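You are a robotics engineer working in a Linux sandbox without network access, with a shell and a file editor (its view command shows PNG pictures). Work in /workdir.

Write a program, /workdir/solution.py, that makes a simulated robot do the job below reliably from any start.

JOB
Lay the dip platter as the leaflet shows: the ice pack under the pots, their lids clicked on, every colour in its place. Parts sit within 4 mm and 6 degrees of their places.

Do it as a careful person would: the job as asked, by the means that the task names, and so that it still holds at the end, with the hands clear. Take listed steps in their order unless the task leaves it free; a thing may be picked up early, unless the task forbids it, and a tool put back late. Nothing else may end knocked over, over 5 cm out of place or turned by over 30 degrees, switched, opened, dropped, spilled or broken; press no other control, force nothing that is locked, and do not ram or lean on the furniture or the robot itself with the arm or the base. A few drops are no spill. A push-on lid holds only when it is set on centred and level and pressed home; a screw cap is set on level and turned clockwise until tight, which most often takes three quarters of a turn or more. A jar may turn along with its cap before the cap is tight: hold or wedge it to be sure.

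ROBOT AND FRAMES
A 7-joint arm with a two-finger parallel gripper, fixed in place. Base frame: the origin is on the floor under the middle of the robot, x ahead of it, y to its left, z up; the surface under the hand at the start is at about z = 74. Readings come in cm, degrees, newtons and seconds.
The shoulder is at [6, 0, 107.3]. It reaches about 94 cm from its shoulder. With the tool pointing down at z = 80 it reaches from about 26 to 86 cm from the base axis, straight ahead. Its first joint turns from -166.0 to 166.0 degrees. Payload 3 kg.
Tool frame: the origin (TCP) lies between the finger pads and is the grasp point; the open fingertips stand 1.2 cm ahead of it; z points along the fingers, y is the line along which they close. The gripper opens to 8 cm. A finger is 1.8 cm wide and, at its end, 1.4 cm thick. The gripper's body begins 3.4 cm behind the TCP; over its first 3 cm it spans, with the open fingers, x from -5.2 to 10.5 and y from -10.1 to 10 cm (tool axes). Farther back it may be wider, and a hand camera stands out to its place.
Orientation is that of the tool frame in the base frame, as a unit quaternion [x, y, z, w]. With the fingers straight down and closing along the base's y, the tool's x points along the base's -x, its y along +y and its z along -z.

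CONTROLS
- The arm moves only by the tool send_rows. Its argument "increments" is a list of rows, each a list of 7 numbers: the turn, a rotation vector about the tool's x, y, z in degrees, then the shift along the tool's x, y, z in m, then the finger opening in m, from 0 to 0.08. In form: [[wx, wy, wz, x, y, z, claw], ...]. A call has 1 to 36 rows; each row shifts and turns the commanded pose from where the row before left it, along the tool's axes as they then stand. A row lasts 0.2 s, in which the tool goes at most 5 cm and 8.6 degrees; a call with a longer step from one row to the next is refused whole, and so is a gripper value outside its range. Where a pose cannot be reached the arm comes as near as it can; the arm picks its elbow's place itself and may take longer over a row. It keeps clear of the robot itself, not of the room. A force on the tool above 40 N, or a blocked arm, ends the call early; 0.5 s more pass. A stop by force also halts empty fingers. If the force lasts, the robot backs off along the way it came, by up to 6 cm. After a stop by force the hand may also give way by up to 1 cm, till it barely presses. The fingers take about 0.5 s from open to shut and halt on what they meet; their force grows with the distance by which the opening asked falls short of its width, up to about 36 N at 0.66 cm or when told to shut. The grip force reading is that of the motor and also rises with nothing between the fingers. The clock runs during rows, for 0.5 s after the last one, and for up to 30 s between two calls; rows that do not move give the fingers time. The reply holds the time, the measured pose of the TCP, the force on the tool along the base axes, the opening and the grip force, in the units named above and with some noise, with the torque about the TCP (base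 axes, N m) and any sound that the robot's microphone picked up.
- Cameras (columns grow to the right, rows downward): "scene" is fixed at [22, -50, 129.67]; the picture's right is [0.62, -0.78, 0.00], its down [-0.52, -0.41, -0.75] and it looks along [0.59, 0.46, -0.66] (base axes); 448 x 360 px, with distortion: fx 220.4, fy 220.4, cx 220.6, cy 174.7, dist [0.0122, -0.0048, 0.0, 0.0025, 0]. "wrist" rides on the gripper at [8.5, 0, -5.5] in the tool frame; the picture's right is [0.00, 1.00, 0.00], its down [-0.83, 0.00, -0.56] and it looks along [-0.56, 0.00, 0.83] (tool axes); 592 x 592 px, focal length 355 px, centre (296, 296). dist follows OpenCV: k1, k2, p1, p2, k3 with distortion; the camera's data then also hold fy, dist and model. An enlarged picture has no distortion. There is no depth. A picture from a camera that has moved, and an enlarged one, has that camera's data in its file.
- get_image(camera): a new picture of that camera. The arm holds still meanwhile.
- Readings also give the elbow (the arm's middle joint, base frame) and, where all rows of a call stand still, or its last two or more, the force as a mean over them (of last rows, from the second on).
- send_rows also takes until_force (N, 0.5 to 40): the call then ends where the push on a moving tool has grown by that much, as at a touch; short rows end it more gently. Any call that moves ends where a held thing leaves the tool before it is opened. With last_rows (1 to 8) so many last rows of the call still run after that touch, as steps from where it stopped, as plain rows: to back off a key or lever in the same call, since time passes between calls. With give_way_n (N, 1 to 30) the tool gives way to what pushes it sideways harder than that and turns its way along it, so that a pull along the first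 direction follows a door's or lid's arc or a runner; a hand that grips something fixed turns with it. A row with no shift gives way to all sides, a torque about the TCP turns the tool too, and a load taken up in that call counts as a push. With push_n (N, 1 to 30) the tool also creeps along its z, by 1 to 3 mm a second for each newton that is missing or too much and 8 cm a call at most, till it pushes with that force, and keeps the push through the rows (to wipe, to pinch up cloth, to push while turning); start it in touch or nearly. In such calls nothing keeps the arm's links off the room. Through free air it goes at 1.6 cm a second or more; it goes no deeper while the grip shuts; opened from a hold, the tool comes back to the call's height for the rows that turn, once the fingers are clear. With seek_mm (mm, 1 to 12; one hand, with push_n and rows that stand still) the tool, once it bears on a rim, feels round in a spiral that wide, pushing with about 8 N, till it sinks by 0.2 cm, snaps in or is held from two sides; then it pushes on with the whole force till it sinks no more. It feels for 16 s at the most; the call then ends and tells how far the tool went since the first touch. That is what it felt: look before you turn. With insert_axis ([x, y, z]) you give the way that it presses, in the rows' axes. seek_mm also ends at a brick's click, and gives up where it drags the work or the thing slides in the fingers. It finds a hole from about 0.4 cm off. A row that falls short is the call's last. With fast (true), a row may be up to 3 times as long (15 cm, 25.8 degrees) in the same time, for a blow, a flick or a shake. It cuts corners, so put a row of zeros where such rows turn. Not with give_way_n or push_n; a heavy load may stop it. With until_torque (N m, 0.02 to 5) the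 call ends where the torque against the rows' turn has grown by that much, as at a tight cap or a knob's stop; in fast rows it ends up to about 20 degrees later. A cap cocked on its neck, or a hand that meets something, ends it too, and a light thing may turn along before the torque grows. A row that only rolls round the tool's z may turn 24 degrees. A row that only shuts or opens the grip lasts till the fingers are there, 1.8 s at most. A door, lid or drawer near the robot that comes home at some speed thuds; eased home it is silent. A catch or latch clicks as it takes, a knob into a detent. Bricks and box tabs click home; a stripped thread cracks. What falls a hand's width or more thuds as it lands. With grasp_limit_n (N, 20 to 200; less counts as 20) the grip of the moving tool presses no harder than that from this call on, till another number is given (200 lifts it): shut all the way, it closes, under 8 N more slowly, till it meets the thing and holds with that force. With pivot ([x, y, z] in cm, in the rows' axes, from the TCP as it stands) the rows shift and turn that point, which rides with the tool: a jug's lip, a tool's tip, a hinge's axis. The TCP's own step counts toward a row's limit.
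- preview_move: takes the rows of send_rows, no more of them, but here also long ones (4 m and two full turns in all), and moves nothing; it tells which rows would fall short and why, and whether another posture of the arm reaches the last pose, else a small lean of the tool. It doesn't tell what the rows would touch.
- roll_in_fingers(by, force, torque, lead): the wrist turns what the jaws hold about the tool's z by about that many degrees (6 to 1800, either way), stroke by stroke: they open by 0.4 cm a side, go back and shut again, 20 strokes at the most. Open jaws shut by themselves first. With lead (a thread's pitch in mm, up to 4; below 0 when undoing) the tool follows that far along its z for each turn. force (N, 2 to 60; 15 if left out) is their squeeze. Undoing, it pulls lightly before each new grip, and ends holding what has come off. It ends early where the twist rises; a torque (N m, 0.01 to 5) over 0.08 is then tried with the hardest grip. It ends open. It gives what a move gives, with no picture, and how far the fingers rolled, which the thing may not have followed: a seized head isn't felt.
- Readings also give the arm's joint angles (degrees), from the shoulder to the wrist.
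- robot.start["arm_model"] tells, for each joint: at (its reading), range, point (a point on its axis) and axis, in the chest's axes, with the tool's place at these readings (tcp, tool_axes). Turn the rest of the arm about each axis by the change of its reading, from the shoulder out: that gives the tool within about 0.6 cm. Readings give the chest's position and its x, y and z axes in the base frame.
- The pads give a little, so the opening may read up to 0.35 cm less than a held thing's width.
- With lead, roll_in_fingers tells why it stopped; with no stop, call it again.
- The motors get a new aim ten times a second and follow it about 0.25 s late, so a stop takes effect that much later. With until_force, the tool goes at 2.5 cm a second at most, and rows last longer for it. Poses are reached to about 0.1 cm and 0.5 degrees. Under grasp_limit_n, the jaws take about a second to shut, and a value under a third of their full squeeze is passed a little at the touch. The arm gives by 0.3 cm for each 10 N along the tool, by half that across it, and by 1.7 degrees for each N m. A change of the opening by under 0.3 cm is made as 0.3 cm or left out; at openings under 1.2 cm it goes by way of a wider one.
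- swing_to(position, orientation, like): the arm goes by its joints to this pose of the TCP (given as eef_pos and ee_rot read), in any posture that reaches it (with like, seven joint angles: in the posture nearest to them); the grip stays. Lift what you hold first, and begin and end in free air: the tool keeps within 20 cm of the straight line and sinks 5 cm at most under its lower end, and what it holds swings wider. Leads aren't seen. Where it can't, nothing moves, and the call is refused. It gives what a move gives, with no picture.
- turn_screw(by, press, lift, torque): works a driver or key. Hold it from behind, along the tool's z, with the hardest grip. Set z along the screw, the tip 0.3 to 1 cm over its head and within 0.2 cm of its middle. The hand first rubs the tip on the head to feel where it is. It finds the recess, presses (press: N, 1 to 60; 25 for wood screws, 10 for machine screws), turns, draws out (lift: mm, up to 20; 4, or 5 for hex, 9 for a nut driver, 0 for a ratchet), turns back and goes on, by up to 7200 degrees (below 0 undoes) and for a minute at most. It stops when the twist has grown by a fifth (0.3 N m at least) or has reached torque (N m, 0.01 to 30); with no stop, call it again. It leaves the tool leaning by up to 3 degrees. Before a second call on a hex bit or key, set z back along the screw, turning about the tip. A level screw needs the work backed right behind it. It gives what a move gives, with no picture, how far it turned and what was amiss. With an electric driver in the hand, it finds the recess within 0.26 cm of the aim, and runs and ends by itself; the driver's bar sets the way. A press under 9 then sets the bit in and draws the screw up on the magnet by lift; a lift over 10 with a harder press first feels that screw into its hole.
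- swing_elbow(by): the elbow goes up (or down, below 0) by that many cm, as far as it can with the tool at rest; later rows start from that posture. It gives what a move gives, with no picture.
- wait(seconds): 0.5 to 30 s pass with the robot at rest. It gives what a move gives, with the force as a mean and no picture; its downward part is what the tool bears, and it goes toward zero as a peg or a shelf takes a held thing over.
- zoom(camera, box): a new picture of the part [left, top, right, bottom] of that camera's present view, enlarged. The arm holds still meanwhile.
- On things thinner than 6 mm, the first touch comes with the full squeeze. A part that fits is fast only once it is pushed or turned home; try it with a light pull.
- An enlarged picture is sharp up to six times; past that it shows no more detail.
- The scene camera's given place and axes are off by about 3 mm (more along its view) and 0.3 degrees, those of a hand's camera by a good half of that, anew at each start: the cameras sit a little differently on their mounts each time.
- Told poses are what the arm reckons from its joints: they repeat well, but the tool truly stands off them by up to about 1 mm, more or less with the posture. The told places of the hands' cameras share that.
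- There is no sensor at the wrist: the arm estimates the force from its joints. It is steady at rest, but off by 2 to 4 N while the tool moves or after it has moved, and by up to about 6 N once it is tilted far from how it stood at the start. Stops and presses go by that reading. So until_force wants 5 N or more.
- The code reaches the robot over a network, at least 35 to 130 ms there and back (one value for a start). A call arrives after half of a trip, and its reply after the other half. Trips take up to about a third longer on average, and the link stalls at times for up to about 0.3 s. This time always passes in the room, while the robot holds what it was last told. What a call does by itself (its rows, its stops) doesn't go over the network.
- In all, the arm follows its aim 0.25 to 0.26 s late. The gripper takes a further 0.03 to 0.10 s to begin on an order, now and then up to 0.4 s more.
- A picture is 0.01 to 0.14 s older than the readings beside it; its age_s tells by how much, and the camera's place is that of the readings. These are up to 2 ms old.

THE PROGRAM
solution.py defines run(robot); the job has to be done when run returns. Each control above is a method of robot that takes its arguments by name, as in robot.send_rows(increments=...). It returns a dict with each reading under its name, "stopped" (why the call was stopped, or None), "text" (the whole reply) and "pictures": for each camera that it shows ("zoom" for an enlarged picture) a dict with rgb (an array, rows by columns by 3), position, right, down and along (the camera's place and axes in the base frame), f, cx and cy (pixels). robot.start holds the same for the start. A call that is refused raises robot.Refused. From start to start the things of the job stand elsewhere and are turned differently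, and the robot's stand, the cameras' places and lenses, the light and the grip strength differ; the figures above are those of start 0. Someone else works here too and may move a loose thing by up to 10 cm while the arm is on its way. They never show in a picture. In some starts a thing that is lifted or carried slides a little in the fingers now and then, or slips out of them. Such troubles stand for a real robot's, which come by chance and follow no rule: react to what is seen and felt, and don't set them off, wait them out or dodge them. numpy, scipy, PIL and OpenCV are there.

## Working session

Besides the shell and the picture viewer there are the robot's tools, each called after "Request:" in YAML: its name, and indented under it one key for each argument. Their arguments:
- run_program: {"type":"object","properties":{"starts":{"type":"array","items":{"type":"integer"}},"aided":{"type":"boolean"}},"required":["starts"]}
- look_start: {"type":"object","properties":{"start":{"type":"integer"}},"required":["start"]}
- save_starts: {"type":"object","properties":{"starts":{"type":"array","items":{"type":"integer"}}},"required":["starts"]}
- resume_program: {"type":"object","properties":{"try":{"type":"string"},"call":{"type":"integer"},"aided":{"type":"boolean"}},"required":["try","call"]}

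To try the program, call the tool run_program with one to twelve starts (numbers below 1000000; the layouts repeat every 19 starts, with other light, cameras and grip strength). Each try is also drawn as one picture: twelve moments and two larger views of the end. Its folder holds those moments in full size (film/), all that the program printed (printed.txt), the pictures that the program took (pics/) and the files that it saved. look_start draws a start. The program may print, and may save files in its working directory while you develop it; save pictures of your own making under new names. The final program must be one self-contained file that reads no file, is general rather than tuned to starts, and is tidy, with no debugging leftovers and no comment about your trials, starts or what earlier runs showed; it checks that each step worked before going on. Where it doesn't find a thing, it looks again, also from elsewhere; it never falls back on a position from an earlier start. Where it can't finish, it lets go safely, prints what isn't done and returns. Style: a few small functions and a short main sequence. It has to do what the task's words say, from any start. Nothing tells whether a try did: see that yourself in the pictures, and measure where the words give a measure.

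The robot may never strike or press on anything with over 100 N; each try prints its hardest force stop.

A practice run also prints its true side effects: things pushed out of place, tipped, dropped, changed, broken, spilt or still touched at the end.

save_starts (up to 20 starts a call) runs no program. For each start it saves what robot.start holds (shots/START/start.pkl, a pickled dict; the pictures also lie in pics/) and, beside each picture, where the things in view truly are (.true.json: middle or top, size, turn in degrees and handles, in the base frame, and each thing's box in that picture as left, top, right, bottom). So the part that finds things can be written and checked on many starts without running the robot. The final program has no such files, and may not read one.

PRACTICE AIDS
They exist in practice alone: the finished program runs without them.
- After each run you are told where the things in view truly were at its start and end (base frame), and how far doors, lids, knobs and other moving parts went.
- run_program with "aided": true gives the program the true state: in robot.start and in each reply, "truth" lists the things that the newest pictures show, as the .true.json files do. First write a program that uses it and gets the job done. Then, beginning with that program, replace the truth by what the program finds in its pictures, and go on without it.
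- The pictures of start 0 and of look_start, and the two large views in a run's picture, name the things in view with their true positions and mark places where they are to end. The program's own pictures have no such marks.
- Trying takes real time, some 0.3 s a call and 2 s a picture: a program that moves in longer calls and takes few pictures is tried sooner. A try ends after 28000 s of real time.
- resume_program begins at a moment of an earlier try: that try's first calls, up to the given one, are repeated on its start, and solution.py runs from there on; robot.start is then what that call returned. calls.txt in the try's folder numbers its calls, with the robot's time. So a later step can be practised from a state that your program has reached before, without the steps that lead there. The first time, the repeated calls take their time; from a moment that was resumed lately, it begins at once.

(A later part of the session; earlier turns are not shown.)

Request:
run_program:
  starts: [41,48,39,44]
  aided: true

```text
start 41: the program ran to its end; ended at 934 s after 593 calls; force stops 0; side effects: none; picture: runs/021_start41/film.png
truly, at the start (base frame, cm): bamboo platter middle [68.1, 15.5, 76.4], turned -90.0 degrees; ice pack middle [66.7, 46.0, 75.7], turned -90.0 degrees; pot holder middle [75.5, 46.0, 77.2], turned -90.0 degrees; blue dip pot middle [75.9, -5.0, 77.4], turned -90.0 degrees; green dip pot middle [78.6, -12.0, 77.4], turned 6.0 degrees; red dip pot middle [82.2, -19.9, 77.0], turned 152.0 degrees; dip spoon middle [76.1, -26.5, 80.4], turned -90.0 degrees; dip spoon middle [68.6, -26.5, 80.4], turned -90.0 degrees; white divider middle [60.5, 52.5, 76.2], turned -90.0 degrees; white divider middle [60.5,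 39.5, 76.2], turned -90.0 degrees; white divider middle [56.5, 52.5, 76.2], turned -90.0 degrees; white divider middle [56.5, 39.5, 76.2], turned -90.0 degrees; carrot bundle middle [48.1, -27.4, 75.7], turned 10.0 degrees; cucumber bundle middle [58.7, -26.0, 76.5], turned -90.0 degrees; red pepper bundle middle [58.7, -9.5, 76.5], turned -90.0 degrees; white radish bundle middle [58.7, -4.0, 76.5], turned -90.0 degrees
truly, at the end (base frame, cm): bamboo platter middle [68.0, 15.5, 76.4], turned -90.0 degrees; ice pack middle [73.1, 15.4, 75.7], turned -90.0 degrees; pot holder middle [73.1, 15.6, 79.4], turned -90.0 degrees; blue dip pot middle [73.1, 15.7, 79.2], turned -92.0 degrees; green dip pot middle [73.1, 24.4, 79.2], turned 13.0 degrees; red dip pot middle [73.2, 7.0, 79.2], turned -141.0 degrees; dip spoon middle [73.1, 19.9, 82.2], turned -90.0 degrees; dip spoon middle [73.0, 11.2, 82.2], turned -90.0 degrees; white divider middle [63.4, 12.9, 76.2], turned -180.0 degrees; white divider middle [63.5, 23.5, 76.2], turned -180.0 degrees; white divider middle [63.2, 7.6, 76.2], turned 180.0 degrees; white divider middle [63.4, 18.2, 76.2], turned -180.0 degrees; carrot bundle middle [63.3, 26.1, 76.5], turned 90.0 degrees; cucumber bundle middle [63.5, 20.9, 76.5], turned -90.0 degrees; red pepper bundle middle [63.3, 15.5, 76.5], turned -90.0 degrees; white radish bundle middle [63.4, 10.2, 76.6], turned -90.0 degrees
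Not finished: parts keep leaving their places. Not laid: .
pics 97 calls 593 real 958

start 48: the program ran to its end; ended at 2275 s after 1235 calls; force stops 0; side effects: none; picture: runs/021_start48/film.png
truly, at the start (base frame, cm): bamboo platter middle [51.3, 52.0, 76.4], turned -45.0 degrees; ice pack middle [28.8, 72.6, 75.7], turned -45.0 degrees; pot holder middle [35.0, 78.8, 77.2], turned -45.0 degrees; blue dip pot middle [71.3, 43.1, 77.4], turned -45.0 degrees; green dip pot middle [76.7, 37.8, 77.4], turned -45.0 degrees; red dip pot middle [86.1, 35.5, 77.2], turned -136.0 degrees; dip spoon middle [86.7, 28.0, 80.4], turned -45.0 degrees; dip spoon middle [81.4, 22.7, 80.4], turned -45.0 degrees; white divider middle [19.8, 72.8, 76.2], turned -45.0 degrees; white divider middle [29.0, 63.6, 76.2], turned -45.0 degrees; white divider middle [17.0, 70.0, 76.2], turned -45.0 degrees; white divider middle [26.2, 60.8, 76.2], turned -45.0 degrees; carrot bundle middle [67.0, 20.8, 76.5], turned -143.0 degrees; cucumber bundle middle [57.7, 17.0, 75.7], turned -148.0 degrees; red pepper bundle middle [62.4, 27.7, 76.5], turned -45.0 degrees; white radish bundle middle [58.5, 31.6, 76.5], turned -45.0 degrees
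truly, at the end (base frame, cm): bamboo platter middle [51.3, 52.0, 76.4], turned -45.0 degrees; ice pack middle [54.8, 55.4, 75.7], turned -45.0 degrees; pot holder middle [55.1, 55.6, 79.4], turned -45.0 degrees; blue dip pot middle [55.1, 55.7, 79.2], turned -151.0 degrees; green dip pot middle [49.0, 61.8, 79.2], turned 31.0 degrees; red dip pot middle [61.2, 49.3, 79.2], turned 22.0 degrees; dip spoon middle [58.2, 52.4, 82.2], turned -38.0 degrees; dip spoon middle [68.5, 45.4, 75.2], turned 160.0 degrees; white divider middle [50.1, 47.0, 76.2], turned -135.0 degrees; white divider middle [46.3, 50.6, 76.2], turned -135.0 degrees; white divider middle [42.6, 54.4, 76.2], turned -135.0 degrees; white divider middle [53.8, 43.2, 76.2], turned -135.0 degrees; carrot bundle middle [40.6, 56.2, 76.5], turned -45.0 degrees; cucumber bundle middle [44.5, 52.6, 76.5], turned -45.0 degrees; red pepper bundle middle [48.2, 48.8, 76.5], turned -45.0 degrees; white radish bundle middle [51.8, 45.1, 76.5], turned -45.0 degrees
red pot: the fingers met something
red pot: it does not keep still
red pot: it does not keep still
red pot: it does not keep still
red pot: it does not keep still
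spoon: it slipped out of the fingers
spoon: it is not where it was
spoon: no grasp is free
spoon: no grasp is free
spoon: no grasp is free
spoon: the fingers did not close on it
spoon: no grasp is free
spoon: no grasp is free
spoon: no grasp is free
spoon: no grasp is free
spoon: no grasp is free
spoon: no grasp is free
spoon: it is not where it was
spoon: it is not where it was
spoon: no grasp is free
spoon: it is not where it was
spoon: no grasp is free
spoon: no grasp is free
spoon: no grasp is free
spoon: no grasp is free
spoon: it is not where it was
spoon: no grasp is free
spoon: the fingers did not close on it
spoon: it is not where it was
spoon: it is not where it was
spoon: the fingers did not close on it
Not finished: the spoon could not be laid. Not laid: .
pics 225 calls 1235 real 2037

start 39: the program ran to its end; ended at 1058 s after 664 calls; force stops 0; side effects: none; picture: runs/021_start39/film.png
truly, at the start (base frame, cm): bamboo platter middle [68.1, 5.5, 76.4], turned -90.0 degrees; ice pack middle [66.7, 36.0, 75.7], turned -90.0 degrees; pot holder middle [75.5, 36.0, 77.2], turned -90.0 degrees; blue dip pot middle [75.8, -13.0, 77.4], turned -176.0 degrees; green dip pot middle [75.8, -20.6, 77.4], turned -91.0 degrees; red dip pot middle [75.9, -30.0, 77.4], turned -90.0 degrees; dip spoon middle [76.1, -36.5, 80.4], turned -90.0 degrees; dip spoon middle [68.6, -36.5, 80.4], turned -90.0 degrees; white divider middle [60.5, 42.5, 76.2], turned -90.0 degrees; white divider middle [60.5, 29.5, 76.2], turned -90.0 degrees; white divider middle [56.5, 42.5, 76.2], turned -90.0 degrees; white divider middle [56.5, 29.5, 76.2], turned -90.0 degrees; carrot bundle middle [57.5, -37.1, 76.5], turned 22.0 degrees; cucumber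 bundle middle [39.8, -28.3, 75.7], turned -15.0 degrees; red pepper bundle middle [60.7, -24.9, 76.5], turned 2.0 degrees; white radish bundle middle [58.7, -14.0, 76.5], turned -90.0 degrees
truly, at the end (base frame, cm): bamboo platter middle [67.7, 6.1, 76.4], turned -91.0 degrees; ice pack middle [72.5, 5.8, 75.7], turned -91.0 degrees; pot holder middle [72.7, 5.9, 79.4], turned -91.0 degrees; blue dip pot middle [72.6, 5.9, 79.2], turned -53.0 degrees; green dip pot middle [73.0, 14.8, 79.2], turned -86.0 degrees; red dip pot middle [72.6, -2.8, 79.2], turned 147.0 degrees; dip spoon middle [72.6, 1.4, 82.2], turned -91.0 degrees; dip spoon middle [72.9, 10.2, 82.2], turned -91.0 degrees; white divider middle [63.2, 8.8, 76.2], turned 179.0 degrees; white divider middle [63.2, 13.2, 76.2], turned 179.0 degrees; white divider middle [63.1, 3.5, 76.2], turned 179.0 degrees; white divider middle [63.0, -1.8, 76.2], turned 179.0 degrees; carrot bundle middle [63.1, 16.6, 76.5], turned 90.0 degrees; cucumber bundle middle [63.1, 11.3, 76.5], turned 89.0 degrees; red pepper bundle middle [62.9, 6.2, 76.5], turned 89.0 degrees; white radish bundle middle [63.0, 0.9, 76.6], turned -91.0 degrees
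The platter is laid.
pics 110 calls 664 real 1121

start 44: the program ran to its end; ended at 1101 s after 717 calls; force stops 0; side effects: none; picture: runs/021_start44/film.png
truly, at the start (base frame, cm): bamboo platter middle [68.1, 0.5, 76.4], turned -90.0 degrees; ice pack middle [66.7, 31.0, 75.7], turned -90.0 degrees; pot holder middle [75.5, 31.0, 77.2], turned -90.0 degrees; blue dip pot middle [75.9, -20.0, 77.4], turned -90.0 degrees; green dip pot middle [75.9, -27.5, 77.4], turned -90.0 degrees; red dip pot middle [81.4, -35.0, 77.1], turned 166.0 degrees; dip spoon middle [76.1, -41.5, 80.4], turned -90.0 degrees; dip spoon middle [68.6, -41.5, 80.4], turned -90.0 degrees; white divider middle [60.5, 37.5, 76.2], turned -90.0 degrees; white divider middle [60.5, 24.5, 76.2], turned -90.0 degrees; white divider middle [56.5, 37.5, 76.2], turned -90.0 degrees; white divider middle [56.5, 24.5, 76.2], turned -90.0 degrees; carrot bundle middle [58.7, -30.0, 76.5], turned -90.0 degrees; cucumber bundle middle [56.3, -41.6, 76.5], turned 111.0 degrees; red pepper bundle middle [58.7, -24.5, 76.5], turned -90.0 degrees; white radish bundle middle [58.7, -19.0, 76.5], turned -90.0 degrees
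truly, at the end (base frame, cm): bamboo platter middle [68.0, 0.4, 76.4], turned -90.0 degrees; ice pack middle [73.1, 0.6, 75.7], turned -89.0 degrees; pot holder middle [73.2, 0.4, 79.4], turned -90.0 degrees; blue dip pot middle [73.3, 0.5, 79.2], turned 15.0 degrees; green dip pot middle [73.2, 9.3, 79.2], turned -91.0 degrees; red dip pot middle [73.2, -8.5, 79.2], turned -141.0 degrees; dip spoon middle [73.3, -4.0, 82.2], turned -90.0 degrees; dip spoon middle [73.1, 4.7, 82.2], turned -90.0 degrees; white divider middle [63.5, 8.3, 76.2], turned -180.0 degrees; white divider middle [63.4, -2.3, 76.2], turned -180.0 degrees; white divider middle [63.6, -7.5, 76.2], turned -180.0 degrees; white divider middle [63.5, 3.1, 76.2], turned -179.0 degrees; carrot bundle middle [63.4, 10.9, 76.5], turned -89.0 degrees; cucumber bundle middle [63.4, 5.8, 76.5], turned 90.0 degrees; red pepper bundle middle [63.5, 0.4, 76.5], turned -90.0 degrees; white radish bundle middle [63.4, -4.9, 76.5], turned -90.0 degrees
ice pack: no grasp is free
divider: it does not go in
The platter is laid.
pics 119 calls 717 real 1142
```

```bash
cd /workdir && ls runs | tail -5 && tail -75 runs/021_start41/log.txt | cut -c1-190
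```

```text
020_start48
021_start39
021_start41
021_start44
021_start48
 84 c527 t834   go_in True dz 1.63
 85 c531 t838 confirm cucumber bundle True [0.63, 0.62, 0.62, 0.62] [-4.72  5.32  0.8 ] ERR [-0.06 -0.03  0.03] yaw 0.6 tilt 0/0 off 0.08 0.5
 85 c531 t838   base True q 0.83 vis 0.43 [-0.1  -0.03 -0.02] ERR [ 0.06  0.03 -0.02] yaw 0.1 tilt 0/0
 85 c531 t838 CHECK cucumber bundle off 0.07 0.5
 85 c531 t838 plan carrot bundle  pick [-80.   0.   0.] put [ 0.  0. -0.] open 4.3
 86 c535 t847 confirm carrot bundle True [0.62, 0.63, 0.64, 0.39] [-20.12 -43.    -0.  ] ERR [-0.01 -0.06  0.03] yaw -0.3 tilt 0/0 
 86 c535 t847 plan carrot bundle  pick [-80.   0.   0.] put [ 0.  0. -0.] open 4.3
 86 c538 t851   exact [-0.03  0.07 -0.08 -0.01  0.16 -0.07]
 86 c539 t854   lower (3.0, 0.4) left 0.08 F [-0.2  0.3 -0.4]
 88 c547 t865   inhand [0.65, 0.69, 0.61, 0.61, 0.66, 0.61]  w 3.38 ERR [ 0.16 -0.05  0.03] yaw 0.0 tilt 0/0
 88 c547 t865   base True q 0.82 vis 0.21 [-0.11 -0.06 -0.05] ERR [ 0.06  0.01 -0.05] yaw 0.1 tilt 0/0
 88 c550 t870   lower (1.5,) left 0.03 F [-0.1 -0.8  0.8]
 88 c550 t870   go_in True dz 1.41
 89 c554 t874 confirm carrot bundle True [0.64, 0.67, 0.66, 0.64] [-4.85 10.57  0.8 ] ERR [0.   0.02 0.03] yaw 0.0 tilt 0/0 off 0.16 0.1
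 89 c554 t874   base True q 0.79 vis 0.36 [-0.08 -0.03 -0.04] ERR [ 0.09  0.03 -0.04] yaw 0.1 tilt 0/0
 89 c554 t874 CHECK carrot bundle off 0.17 0.1
 89 c554 t874 look_over
 91 c563 t884 confirm platter True [0.74, 0.68, 0.71] [-0.12 -0.06 -0.02] ERR [ 0.04  0.   -0.01] yaw 0.1 tilt 0/0 
 91 c563 t884 confirm leaflet True [0.82, 0.8] [14.64 -1.07  0.42]  
 91 c563 t884 confirm lid True [0.75, 0.75, 0.67] [ 4.92 -8.55  7.11]  off 0.14 0.0
 91 c563 t884 confirm lid True [0.71, 0.71, 0.65] [4.91 0.18 7.14]  off 0.08 0.0
 91 c563 t884 confirm lid True [0.68, 0.68, 0.61] [4.78 8.78 7.11]  off 0.11 0.0
 91 c563 t884 confirm spoon True [0.79, 0.79, 0.78] [4.82 4.4  2.68] ERR [-0.12  0.07  0.08] yaw 0.1 tilt 0/0 off 0.09 0.0
 91 c563 t884 confirm spoon True [0.77, 0.76, 0.71] [ 4.8  -4.37  2.68] ERR [-0.03  0.    0.08] yaw 0.4 tilt 0/0 off 0.11 0.0
 91 c563 t884 confirm divider True [0.89, 0.9, 0.86, 0.88] [-4.85 -7.94  0.78] ERR [ 0.12  0.02 -0.02] yaw -0.0 tilt 0/0 off 0.15 0.1
 91 c563 t884 confirm divider True [0.84, 0.88, 0.86, 0.86] [-4.7  -2.72  0.8 ] ERR [ 0.07 -0.06  0.  ] yaw 0.6 tilt 0/0 off 0.03 0.5
 91 c563 t884 confirm divider True [0.85, 0.85, 0.86, 0.86] [-4.69  2.55  0.78] ERR [ 0.07 -0.09 -0.01] yaw 0.5 tilt 0/0 off 0.04 0.4
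 91 c563 t884 confirm divider True [0.89, 0.89, 0.85, 0.84] [-4.69  7.87  0.8 ] ERR [-0.03 -0.07 -0.  ] yaw 0.8 tilt 0/0 off 0.04 0.7
 91 c563 t884 confirm carrot bundle True [0.58, 0.51, 0.49, 0.5] [-4.85  9.98  0.78] ERR [ 0.   -0.56  0.01] yaw 0.3 tilt 0/0 off 0.53 0.2
 91 c563 t884 confirm cucumber bundle True [0.67, 0.68, 0.68, 0.68] [-4.73  5.28  0.8 ] ERR [-0.08 -0.06  0.03] yaw 0.4 tilt 0/0 off 0.07 0.3
 91 c563 t884 confirm pepper bundle True [0.74, 0.75, 0.7, 0.72] [-4.92 -0.08  0.78] ERR [-0.06 -0.02  0.01] yaw 0.5 tilt 0/0 off 0.20 0.4
 91 c563 t884 confirm radish bundle True [0.77, 0.76, 0.76, 0.76] [-4.73 -5.42  0.78] ERR [ 0.04 -0.06 -0.09] yaw 0.1 tilt 0/0 off 0.08 0.0
 91 c563 t884 confirm corn bundle True [0.74, 0.75, 0.72, 0.72] [ -4.81 -10.76   0.8 ]  off 0.17 1.3
 91 c563 t884 draw_home
 92 c568 t896 confirm carrot bundle True [0.66, 0.66, 0.66, 0.64] [-4.9  10.57  0.8 ] ERR [-0.05  0.03  0.03] yaw -0.3 tilt 0/0 off 0.19 0.4
 92 c568 t896   base True q 0.81 vis 0.34 [-0.11 -0.04 -0.03] ERR [ 0.06  0.02 -0.02] yaw 0.1 tilt 0/0
 92 c568 t896 CHECK carrot bundle off 0.19 0.4
 92 c568 t896 look_over
 94 c577 t906 confirm platter True [0.74, 0.68, 0.71] [-0.12 -0.06 -0.02] ERR [ 0.05  0.   -0.02] yaw 0.1 tilt 0/0 
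 94 c577 t906 confirm leaflet True [0.82, 0.72] [14.44 -1.04  0.58]  
 94 c577 t906 confirm lid True [0.74, 0.73, 0.68] [ 4.92 -8.55  7.11]  off 0.15 0.0
 94 c577 t906 confirm lid True [0.73, 0.73, 0.63] [4.91 0.17 7.14]  off 0.08 0.0
 94 c577 t906 confirm lid True [0.68, 0.69, 0.61] [4.77 8.77 7.11]  off 0.12 0.0
 94 c577 t906 confirm spoon True [0.79, 0.8, 0.79] [4.83 4.39 2.68] ERR [-0.11  0.06  0.08] yaw 0.1 tilt 0/0 off 0.10 0.0
 94 c577 t906 confirm spoon True [0.74, 0.73, 0.71] [ 4.79 -4.38  2.68] ERR [-0.04 -0.01  0.08] yaw 0.3 tilt 0/0 off 0.12 0.0
 94 c577 t906 confirm divider True [0.94, 0.93, 0.89, 0.9] [-4.84 -7.94  0.78] ERR [ 0.13  0.02 -0.02] yaw 0.0 tilt 0/0 off 0.13 0.0
 94 c577 t906 confirm divider True [0.89, 0.89, 0.89, 0.9] [-4.69 -2.73  0.78] ERR [ 0.08 -0.07 -0.02] yaw 0.5 tilt 0/0 off 0.04 0.5
 94 c577 t906 confirm divider True [0.88, 0.89, 0.89, 0.89] [-4.69  2.56  0.78] ERR [ 0.07 -0.09 -0.02] yaw 0.5 tilt 0/0 off 0.04 0.5
 94 c577 t906 confirm divider True [0.92, 0.93, 0.87, 0.88] [-4.67  7.88  0.78] ERR [-0.01 -0.07 -0.02] yaw 0.7 tilt 0/0 off 0.06 0.7
 94 c577 t906 confirm carrot bundle True [0.58, 0.5, 0.48, 0.47] [-4.85  9.96  0.8 ] ERR [ 0.   -0.58  0.03] yaw 0.2 tilt 0/0 off 0.55 0.2
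 94 c577 t906 confirm cucumber bundle True [0.66, 0.66, 0.66, 0.66] [-4.72  5.28  0.78] ERR [-0.07 -0.06  0.01] yaw 0.5 tilt 0/0 off 0.06 0.4
 94 c577 t906 confirm pepper bundle True [0.76, 0.77, 0.75, 0.75] [-4.93 -0.08  0.78] ERR [-0.07 -0.02  0.01] yaw 0.5 tilt 0/0 off 0.21 0.4
 94 c577 t906 confirm radish bundle True [0.75, 0.77, 0.76, 0.77] [-4.73 -5.43  0.78] ERR [ 0.04 -0.07 -0.09] yaw 0.2 tilt 0/0 off 0.08 0.2
 94 c577 t906 confirm corn bundle True [0.72, 0.72, 0.7, 0.71] [ -4.81 -10.76   0.78]  off 0.17 1.1
 94 c577 t906 draw_home
 95 c582 t918 confirm carrot bundle True [0.63, 0.64, 0.64, 0.64] [-4.88 10.55  0.78] ERR [-0.03  0.01  0.01] yaw -0.4 tilt 0/0 off 0.17 0.5
 95 c582 t918   base True q 0.81 vis 0.34 [-0.1  -0.05 -0.04] ERR [ 0.07  0.02 -0.04] yaw 0.2 tilt 0/0
 95 c582 t918 CHECK carrot bundle off 0.17 0.5
 95 c582 t918 look_over
 97 c591 t927 confirm platter True [0.73, 0.66, 0.71] [-0.11 -0.06 -0.02] ERR [ 0.06  0.   -0.02] yaw 0.1 tilt 0/0 
 97 c591 t927 confirm leaflet True [0.85, 0.7] [14.4  -1.01  0.63]  
 97 c591 t927 confirm lid True [0.73, 0.73, 0.65] [ 4.91 -8.56  7.11]  off 0.14 0.0
 97 c591 t927 confirm lid True [0.7, 0.71, 0.62] [4.92 0.18 7.14]  off 0.08 0.0
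 97 c591 t927 confirm lid True [0.66, 0.67, 0.58] [4.79 8.77 7.11]  off 0.11 0.0
 97 c591 t927 confirm spoon True [0.76, 0.77, 0.76] [4.84 4.4  2.68] ERR [-0.1   0.07  0.08] yaw 0.2 tilt 0/0 off 0.09 0.0
 97 c591 t927 confirm spoon True [0.74, 0.75, 0.67] [ 4.79 -4.39  2.68] ERR [-0.04 -0.02  0.08] yaw 0.9 tilt 0/0 off 0.14 0.0
 97 c591 t927 confirm divider True [0.93, 0.93, 0.88, 0.89] [-4.83 -7.94  0.78] ERR [ 0.14  0.02 -0.02] yaw 0.0 tilt 0/0 off 0.13 0.1
 97 c591 t927 confirm divider True [0.89, 0.88, 0.86, 0.88] [-4.67 -2.73  0.78] ERR [ 0.1  -0.07 -0.02] yaw 0.5 tilt 0/0 off 0.05 0.4
 97 c591 t927 confirm divider True [0.88, 0.87, 0.85, 0.87] [-4.68  2.54  0.78] ERR [ 0.08 -0.1  -0.02] yaw 0.5 tilt 0/0 off 0.04 0.4
 97 c591 t927 confirm divider True [0.88, 0.89, 0.77, 0.81] [-4.66  7.86  0.78] ERR [-0.   -0.08 -0.02] yaw 0.7 tilt 0/0 off 0.05 0.6
 97 c591 t927 confirm carrot bundle True [0.59, 0.47, 0.36, 0.35] [-4.86  9.8   0.8 ] ERR [-0.01 -0.75  0.03] yaw 0.4 tilt 0/0 off 0.71 0.3
 97 c591 t927 confirm cucumber bundle True [0.66, 0.67, 0.67, 0.67] [-4.71  5.28  0.78] ERR [-0.05 -0.07  0.01] yaw 0.4 tilt 0/0 off 0.06 0.3
 97 c591 t927 confirm pepper bundle True [0.75, 0.74, 0.7, 0.71] [-4.91 -0.09  0.78] ERR [-0.05 -0.03  0.01] yaw 0.3 tilt 0/0 off 0.20 0.2
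 97 c591 t927 confirm radish bundle True [0.77, 0.77, 0.76, 0.76] [-4.72 -5.43  0.8 ] ERR [ 0.05 -0.07 -0.07] yaw 0.1 tilt 0/0 off 0.09 0.0
 97 c591 t927 confirm corn bundle True [0.71, 0.72, 0.7, 0.69] [ -4.8  -10.75   0.8 ]  off 0.16 1.4
```

```bash
cd /workdir && grep -n -E "divider|!!|FEEL|send_rows" runs/021_start39/log.txt | grep -v search | cut -c1-190 | tail -50; echo; grep -n -B22 -A14 "!!" runs/021_start44/log.txt | cut -c1-190 | grep -v "confirm .*pot\|confirm .*bundle\|confirm lid" | head -90
```

```text
146: 42 c275 t449     send_rows stopped in row 8: the force on the tool changed by None F [0.1, -0.1, 0.9] w 1.0 [4.76 8.8  9.76]
148: 42 c279 t452     send_rows None snap F [-4.2, -2.3, 16.7] w 1.0 [4.79 8.78 9.63]
156: 45 c300 t484     send_rows stopped in row 6: the force on the tool changed by None F [-0.9, 0.0, -0.1] w 0.7 [ 4.72  4.17 16.31]
158: 45 c301 t490     send_rows stopped in row 2: it sank and bears again, or is h None F [-0.2, 0.4, -0.1] w 0.7 [ 4.87  4.32 12.11]
159: 45 c301 t490   FEEL sank 4.20 clock: 489.9 eef_pos: [72.85, 9.99, 85.95] ee_rot: [0.71, 0.705, -0.001, -0.003] wrist_force: [-0.2, 0.4, -0.1] mean force: [-0.6, 0.05, 4.07] moment: [-0.
176: 51 c330 t532 plan divider  pick [90. -0. -0.] put [-0.  0.  0.] open 1.4
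177: 52 c336 t546 confirm divider True [0.86, 0.9, 0.91, 0.9, 0.9] [-11.65  23.91   0.8 ] ERR [-0.2   0.05 -0.16] yaw 0.1 tilt 0/0 
178: 52 c336 t546 plan divider  pick [90. -0. -0.] put [-0.  0.  0.] open 1.4
186: 56 c360 t580 confirm divider True [0.86, 0.81, 0.86, 0.88] [-5.07 -7.97  0.82] ERR [-0.16  0.09 -0.14] yaw 0.3 tilt 0/0 off 0.11 0.4
188: 56 c360 t580 CHECK divider off 0.11 0.4
189: 56 c360 t580 plan divider  pick [90. -0. -0.] put [-0.  0.  0.] open 1.4
190: 57 c365 t590 confirm divider True [0.94, 0.93, 0.91, 0.91, 0.91] [-11.66  36.91   0.8 ] ERR [-0.23  0.06 -0.16] yaw 0.1 tilt 0/0 
191: 57 c365 t590 plan divider  pick [90. -0. -0.] put [-0.  0.  0.] open 1.4
198: 61 c387 t623 confirm divider True [0.8, 0.8, 0.79, 0.81] [-5.04 -2.65  0.79] ERR [-0.15  0.11 -0.16] yaw 0.1 tilt 0/0 off 0.09 0.2
200: 61 c387 t623 CHECK divider off 0.13 0.2
201: 61 c387 t623 plan divider  pick [90. -0. -0.] put [-0.  0.  0.] open 1.4
202: 62 c392 t631 confirm divider True [0.95, 0.95, 0.94, 0.94, 0.94] [-7.66 36.92  0.8 ] ERR [-0.23  0.08 -0.16] yaw 0.1 tilt 0/0 
203: 62 c392 t631 plan divider  pick [90. -0. -0.] put [-0.  0.  0.] open 1.4
208: 64 c408 t657     send_rows stopped in row 20: the force on the tool changed b None F [-0.1, 1.2, 0.2] w 0.32 [-4.78  2.56  3.32]
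211: 66 c416 t667 confirm divider True [0.89, 0.79, 0.84, 0.82] [-4.94  2.57  0.8 ] ERR [-0.15  0.02 -0.15] yaw -0.0 tilt 0/0 off 0.04 0.1
213: 66 c416 t667 CHECK divider off 0.02 0.1
214: 66 c416 t667 plan divider  pick [90. -0. -0.] put [-0.  0.  0.] open 1.4
215: 67 c421 t674 confirm divider True [0.94, 0.92, 0.94, 0.94, 0.94] [-7.71 23.88  0.8 ] ERR [-0.16  0.03 -0.16] yaw 0.2 tilt 0/0 
216: 67 c421 t674 plan divider  pick [90. -0. -0.] put [-0.  0.  0.] open 1.4
222: 69 c437 t700     send_rows stopped in row 20: the force on the tool changed b None F [-0.5, 0.8, 0.9] w 0.32 [-4.76  7.81  3.44]
224: 69 c438 t717   FEEL sank 0.16 clock: 717.1 eef_pos: [63.0, 14.19, 77.12] ee_rot: [0.007, 1.0, -0.006, -0.011] wrist_force: [1.6, -9.4, 5.4] mean force: [-0.01, 0.13, 6.52] moment: [0.27
227: 72 c448 t728 confirm divider True [0.78, 0.74, 0.8, 0.79] [-5.12  8.48  0.8 ] ERR [-0.35  0.03 -0.16] yaw 0.1 tilt 0/0 off 0.68 0.8
229: 72 c448 t728 CHECK divider off 0.77 0.2
230: 72 c448 t728 plan divider  pick [-1. -0.  0.] put [-1.  0.  0.] open 1.4
231: 73 c453 t736 confirm divider True [0.83, 0.81, 0.73, 0.73] [-5.12  8.46  0.8 ] ERR [-0.35  0.02 -0.16] yaw 0.4 tilt 0/0 off 0.75 0.0
232: 73 c453 t736 plan divider  pick [-1. -0. -0.] put [-1.  0.  0.] open 1.4
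237: 75 c468 t756     send_rows stopped in row 13: the force on the tool changed b None F [-0.1, -0.3, 1.3] w 0.32 [-4.91  7.68  5.08]
239: 75 c469 t773   FEEL sank 0.47 clock: 772.7 eef_pos: [62.55, 13.21, 78.45] ee_rot: [-0.013, 0.999, 0.0, -0.035] wrist_force: [0.2, -0.8, 6.8] mean force: [-0.6, 0.13, 7.59] moment: [0.02
244: 77 c480 t786     send_rows stopped in row 14: the force on the tool changed b None F [-1.7, -0.5, 1.9] w 0.32 [-4.91  7.77  5.05]
246: 77 c481 t802   FEEL sank 0.42 clock: 802.5 eef_pos: [62.0, 13.5, 78.47] ee_rot: [-0.02, 0.999, -0.003, -0.039] wrist_force: [-3.2, -11.0, 9.4] mean force: [-1.22, -0.09, 7.66] moment: [
252: 79 c492 t816     send_rows stopped in row 14: the force on the tool changed b None F [-1.5, 0.4, 1.3] w 0.32 [-4.88  7.79  5.03]
254: 79 c493 t821     send_rows stopped in row 2: it sank and bears again, or is h None F [-1.4, 1.1, 0.9] w 0.32 [-5.11  7.53  3.26]
255: 79 c493 t821   FEEL sank 1.77 clock: 821.3 eef_pos: [62.87, 13.19, 77.1] ee_rot: [0.014, 1.0, 0.001, -0.006] wrist_force: [-1.4, 1.1, 0.9] mean force: [-2.39, 0.97, 6.56] moment: [0.02,
258: 82 c503 t832 confirm divider True [0.9, 0.92, 0.88, 0.87] [-4.93  7.54  0.8 ] ERR [-0.15  0.1  -0.15] yaw 0.5 tilt 0/0 off 0.25 0.7
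260: 82 c503 t832 CHECK divider off 0.30 0.8
328:104 c630 t1011 confirm divider True [0.91, 0.91, 0.91, 0.91] [-5.14 -7.34  0.8 ] ERR [-0.14  0.12 -0.16] yaw 0.2 tilt 0/0 off 0.06 0.0
329:104 c630 t1011 confirm divider True [0.91, 0.91, 0.91, 0.91] [-5.03 -2.06  0.79] ERR [-0.14  0.1  -0.16] yaw 0.2 tilt 0/0 off 0.04 0.0
330:104 c630 t1011 confirm divider True [0.93, 0.93, 0.93, 0.93] [-4.9   3.19  0.8 ] ERR [-0.11  0.05 -0.16] yaw 0.3 tilt 0/0 off 0.03 0.1
331:104 c630 t1011 confirm divider True [0.9, 0.9, 0.88, 0.87] [-4.91  7.8   0.8 ] ERR [-0.13  0.26 -0.16] yaw 0.2 tilt 0/8 off 0.68 0.0
342:105 c639 t1029     send_rows stopped in row 5: the force on the tool changed by None F [-0.6, 1.4, -0.7] w 1.0 [ -5.12 -11.08   5.56]
352:107 c650 t1042     send_rows stopped in row 6: the force on the tool changed by None F [-0.3, 0.4, -0.7] w 1.0 [-2.85 -8.89  5.52]
366:110 c664 t1058 confirm divider True [0.92, 0.91, 0.91, 0.91] [-5.14 -7.35  0.79] ERR [-0.14  0.11 -0.16] yaw 0.3 tilt 0/0 off 0.05 0.1
367:110 c664 t1058 confirm divider True [0.92, 0.92, 0.93, 0.93] [-5.02 -2.05  0.8 ] ERR [-0.13  0.11 -0.16] yaw 0.3 tilt 0/0 off 0.03 0.1
368:110 c664 t1058 confirm divider True [0.92, 0.9, 0.92, 0.91] [-4.9  3.2  0.8] ERR [-0.11  0.05 -0.16] yaw 0.4 tilt 0/0 off 0.03 0.2
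369:110 c664 t1058 confirm divider True [0.88, 0.89, 0.88, 0.87] [-4.9   7.81  0.8 ] ERR [-0.12  0.26 -0.16] yaw 0.2 tilt 0/7 off 0.67 0.0

7-  7 c27 t39 search blue pot True [0.66, 0.66, 0.67, 0.66, 0.66, 0.66] [  7.8  -20.49   0.8 ] ERR [ 0.03  0.13 -0.01] yaw -59.3 tilt 0/0
8-  7 c27 t39 search red pot True [0.64, 0.63, 0.46, 0.5, 0.51, 0.44, 0.49, 0.6] [ 12.74 -35.56   0.37] ERR [ 0.24  0.05 -0.24] yaw -9.2 tilt 17/17
9-  7 c27 t39 search lid True [0.81, 0.83, 0.82, 0.75] [ -0.58 -28.01   0.8 ] 
10-  7 c27 t39 search lid True [0.81, 0.79, 0.7] [ -0.55 -20.51   0.79] 
11-  7 c27 t39 search lid True [0.82, 0.75, 0.82, 0.82, 0.78] [ -0.59 -35.47   0.8 ] 
12-  7 c27 t39 search spoon True [0.77, 0.58, 0.78, 0.74, 0.73] [  0.48 -42.01   0.8 ] ERR [ 0.03  0.1  -0.  ] yaw 0.1 tilt 0/0
13-  7 c27 t39 search spoon True [0.39, 0.57, 0.58, 0.57, 0.57] [  8.02 -42.02   0.8 ] ERR [ 0.07  0.09 -0.  ] yaw 0.1 tilt 0/0
14-  7 c27 t39 search divider True [0.83, 0.85, 0.83, 0.8, 0.86, 0.84, 0.83] [-11.62  36.99   0.8 ] ERR [-0.04  0.09 -0.  ] yaw -0.1 tilt 0/0
15-  7 c27 t39 search divider True [0.82, 0.0, 0.83, 0.8, 0.83, 0.84, 0.84] [-7.59 24.    0.8 ] ERR [-0.    0.1  -0.01] yaw 0.0 tilt 0/0
16-  7 c27 t39 search divider True [0.83, 0.0, 0.0, 0.8, 0.82, 0.82, 0.81] [-11.63  23.98   0.8 ] ERR [-0.04  0.08 -0.01] yaw 0.2 tilt 0/0
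17-  7 c27 t39 search divider True [0.0, 0.0, 0.0, 0.81, 0.79, 0.78, 0.79] [-7.59 36.98  0.8 ] ERR [-0.02  0.08 -0.  ] yaw 0.1 tilt 0/0
18-  7 c27 t39 search carrot bundle True [0.67, 0.62, 0.66, 0.66, 0.7, 0.63] [ -9.48 -30.53   0.79] ERR [-0.04  0.07  0.02] yaw 0.5 tilt 0/0
19-  7 c27 t39 search cucumber bundle True [0.61, 0.62, 0.62, 0.63, 0.64, 0.6] [-11.72 -42.08   0.8 ] ERR [0.13 0.12 0.02] yaw -0.5 tilt 0/0
20-  7 c27 t39 search pepper bundle True [0.67, 0.67, 0.66, 0.67, 0.62, 0.67, 0.62] [ -9.52 -24.99   0.79] ERR [-0.09  0.11  0.02] yaw 0.4 tilt 0/0
21-  7 c27 t39 search radish bundle True [0.71, 0.45, 0.3, 0.32, 0.43, 0.72, 0.72] [ -9.4  -19.51   0.8 ] ERR [0.03 0.09 0.02] yaw 0.2 tilt 0/0
22-  7 c27 t39 search corn bundle False [0.37, 0.36, 0.42, 0.36, 0.31] None 
23- 11 c44 t92 search corn bundle False [0.39, 0.38, 0.4, 0.39, 0.19] None 
24- 15 c61 t118 search corn bundle True [0.55, 0.42, 0.55, 0.51, 0.5, 0.59, 0.55] [-22.82 -33.93  -0.  ] 
25- 16 c65 t127 confirm leaflet True [0.73, 0.67] [13.7  -0.04  0.27]  
26- 16 c65 t127 plan ice pack  pick [90.  0. -0.] put [90.  0. -0.] open 6.0
27- 17 c69 t134 confirm ice pack True [0.85, 0.85, 0.84, 0.83] [-1.32 30.46  0.8 ] ERR [0.09 0.1  0.03] yaw 0.1 tilt 0/0 
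28- 17 c69 t134 plan ice pack NONE
29: 17 c69 t134   !! hover_over no grasp is free
30- 17 c69 t134 recover
31- 19 c79 t153 search ice pack True [0.16, 0.79, 0.71, 0.79, 0.76, 0.79, 0.71, 0.7] [-1.41 30.45  0.8 ] ERR [0.01 0.09 0.03] yaw 0.1 tilt 0/0
32- 19 c79 t153 confirm ice pack True [0.8, 0.78, 0.7, 0.71] [-1.39 30.45  0.77] ERR [ 0.02  0.09 -0.01] yaw 0.1 tilt 0/0 
34- 19 c79 t153 confirm divider True [0.9, 0.89, 0.78, 0.82, 0.77] [-11.61  36.93   0.8 ] ERR [-0.    0.07  0.02] yaw 0.2 tilt 0/0 
35- 19 c79 t153 confirm divider True [0.91, 0.88, 0.7, 0.74, 0.7] [-7.58 23.94  0.8 ] ERR [0.03 0.08 0.02] yaw 0.1 tilt 0/0 
36- 19 c79 t153 confirm divider True [0.92, 0.9, 0.71, 0.75, 0.71] [-11.59  23.93   0.8 ] ERR [0.02 0.07 0.02] yaw 0.0 tilt 0/0 
37- 19 c79 t153 confirm divider True [0.9, 0.9, 0.76, 0.79, 0.76] [-7.6  36.93  0.8 ] ERR [0.01 0.07 0.02] yaw -0.0 tilt 0/0 
38- 20 c83 t161 confirm platter True [0.86, 0.84, 0.86] [-0.04 -0.04 -0.01] ERR [-0.01  0.1   0.02] yaw 0.1 tilt 0/0 
42- 20 c83 t161 plan ice pack  pick [90.  0. -0.] put [90.  0.  0.] open 6.0
43- 21 c87 t170 confirm ice pack True [0.85, 0.87, 0.86, 0.86] [-1.31 30.4   0.8 ] ERR [0.1  0.04 0.03] yaw 0.2 tilt 0/0 
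--
230- 78 c481 t742     send_rows stopped in row 10: the force on the tool changed b None F [0.8, -2.1, -0.8] w 0.32 [-4.47  7.86  5.32]
231- 78 c481 t742   lower (np.float32(4.8000803),) left 2.70 F [ 0.8 -2.1 -0.8]
232- 78 c482 t754     send_rows stopped in row 2: it sank and bears again, or is h None F [0.6, -2.0, -0.2] w 0.35 [-4.79  7.71  3.34]
233- 78 c482 t754   FEEL sank 1.98 clock: 754.3 eef_pos: [63.33, 8.35, 77.37] ee_rot: [0.001, 1.0, 0.003, -0.003] wrist_force: [0.6, -2.0, -0.2] mean force: [-1.09, -1.71, 4.85] moment: [0.1
234- 79 c484 t755   inhand [0.78, 0.7, 0.44, 0.78, 0.7, 0.56] SLID [ 0.82 -0.    0.19  0.04  2.32 -0.03] w 0.35 ERR [-0.94  0.08  0.35] yaw 0.3 tilt 1/1
235- 79 c484 t755   go_in False dz 0.42
236- 80 c489 t760   inhand [0.7, 0.69, 0.36, 0.7, 0.63, 0.35] SLID [-0.02  0.02  0.09 -0.31 -6.89  0.26] w 0.32 ERR [-1.03  0.09  0.22] yaw -0.5 tilt 7/1
237- 80 c489 t760   base True q 0.82 vis 0.37 [-0.09 -0.16 -0.09] ERR [ 0.04  0.08 -0.07] yaw 0.4 tilt 0/0
238- 80 c492 t764   exact [-0.05  0.03 -0.04 -0.39  0.06 -0.4 ]
239- 80 c493 t765     send_rows stopped in row 5: the force on the tool changed by None F [2.7, -0.8, -1.0] w 0.35 [-3.57  7.81  7.11]
240- 80 c493 t765   lower (np.float32(3.2942417),) left 2.88 F [ 2.7 -0.8 -1. ]
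241- 81 c495 t766   inhand [0.68, 0.76, 0.4, 0.66, 0.64, 0.57]  w 0.35 ERR [-1.08  0.07  0.32] yaw 0.2 tilt 0/2
242- 81 c495 t766   go_in False dz 4.26
243- 82 c500 t771   inhand [0.68, 0.71, 0.49, 0.66, 0.68, 0.52] SLID [-0.63 -0.01  0.08 -0.07  5.29  0.09] w 0.35 ERR [-0.44  0.02  0.15] yaw -0.6 tilt 5/2
244- 82 c500 t771   base True q 0.82 vis 0.35 [-0.1  -0.17 -0.09] ERR [ 0.03  0.07 -0.06] yaw 0.4 tilt 0/0
245- 82 c503 t775   exact [-0.06  0.   -0.04  0.25  0.08 -0.2 ]
246- 82 c504 t776     send_rows stopped in row 7: the force on the tool changed by None F [0.3, -0.1, 1.5] w 0.35 [-4.5   7.7   6.64]
247- 82 c504 t776   lower (np.float32(4.8000884),) left 3.71 F [ 0.3 -0.1  1.5]
248- 82 c505 t788     send_rows stopped in row 2: it sank and bears again, or is h None F [-1.0, -2.7, 0.7] w 0.32 [-4.81  7.8   3.22]
249- 82 c505 t788   FEEL sank 3.42 clock: 787.9 eef_pos: [63.31, 8.44, 77.25] ee_rot: [-0.001, 0.996, -0.008, -0.085] wrist_force: [-1.0, -2.7, 0.7] mean force: [-0.53, -1.12, 6.03] moment: 
250- 83 c507 t789   inhand [0.88, 0.72, 0.32, 0.87, 0.71, 0.55] SLID [ 1.15  0.03 -0.42 -0.54  5.78  0.53] w 0.32 ERR [-1.31  0.02  0.72] yaw -0.5 tilt 12/1
251- 83 c507 t789   go_in False dz 0.50
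252: 83 c508 t791   !! put_down it does not go in
253- 83 c508 t791 recover
254- 83 c508 t791 put_aside
255- 84 c513 t798   inhand [0.71, 0.62, 0.39, 0.68, 0.55, 0.24] SLID [ 0.83 -0.01 -0.13  0.37  3.08 -0.18] w 0.32 ERR [ 0.14 -2.21  0.84] yaw -1.0 tilt 3/12
256- 84 c516 t802   exact [ 0.07  0.05  0.09  0.18  0.07 -0.3 ]
257- 84 c517 t804     send_rows stopped in row 4: the force on the tool changed by None F [1.5, -1.1, -0.1] w 0.35 [-11.62  39.12   4.02]
258- 84 c517 t804   lower (1.6,) left 1.21 F [ 1.5 -1.1 -0.1]
259- 84 c518 t821   FEEL sank 0.57 clock: 820.9 eef_pos: [56.21, 38.96, 77.48] ee_rot: [0.714, -0.7, -0.005, -0.01] wrist_force: [8.4, 0.7, 3.8] mean force: [0.87, -0.92, 7.08] moment: [0.02
260- 85 c520 t822   inhand [0.62, 0.78, 0.3, 0.56, 0.76, 0.39] SLID [-0.83 -0.03  0.94  0.28 -0.62 -0.31] w 0.35 ERR [ 0.11 -1.15 -0.12] yaw -0.2 tilt 3/1
261- 85 c520 t822   go_in True dz -0.21
262- 87 c532 t844 search divider True [0.59, 0.71, 0.51, 0.34, 0.82, 0.63, 0.68, 0.49] [-11.65  38.35   0.7 ] ERR [ 0.09  0.08 -0.1 ] yaw 0.4 tilt 11/9
263- 87 c532 t844 confirm divider True [0.81, 0.82, 0.63, 0.68, 0.5] [-11.65  38.35   0.7 ] ERR [ 0.09  0.08 -0.1 ] yaw 0.4 tilt 11/9 
264- 88 c536 t852 confirm platter True [0.82, 0.76, 0.8] [-0.12 -0.13 -0.01] ERR [0.01 0.11 0.02] yaw 0.4 tilt 0/0 
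```

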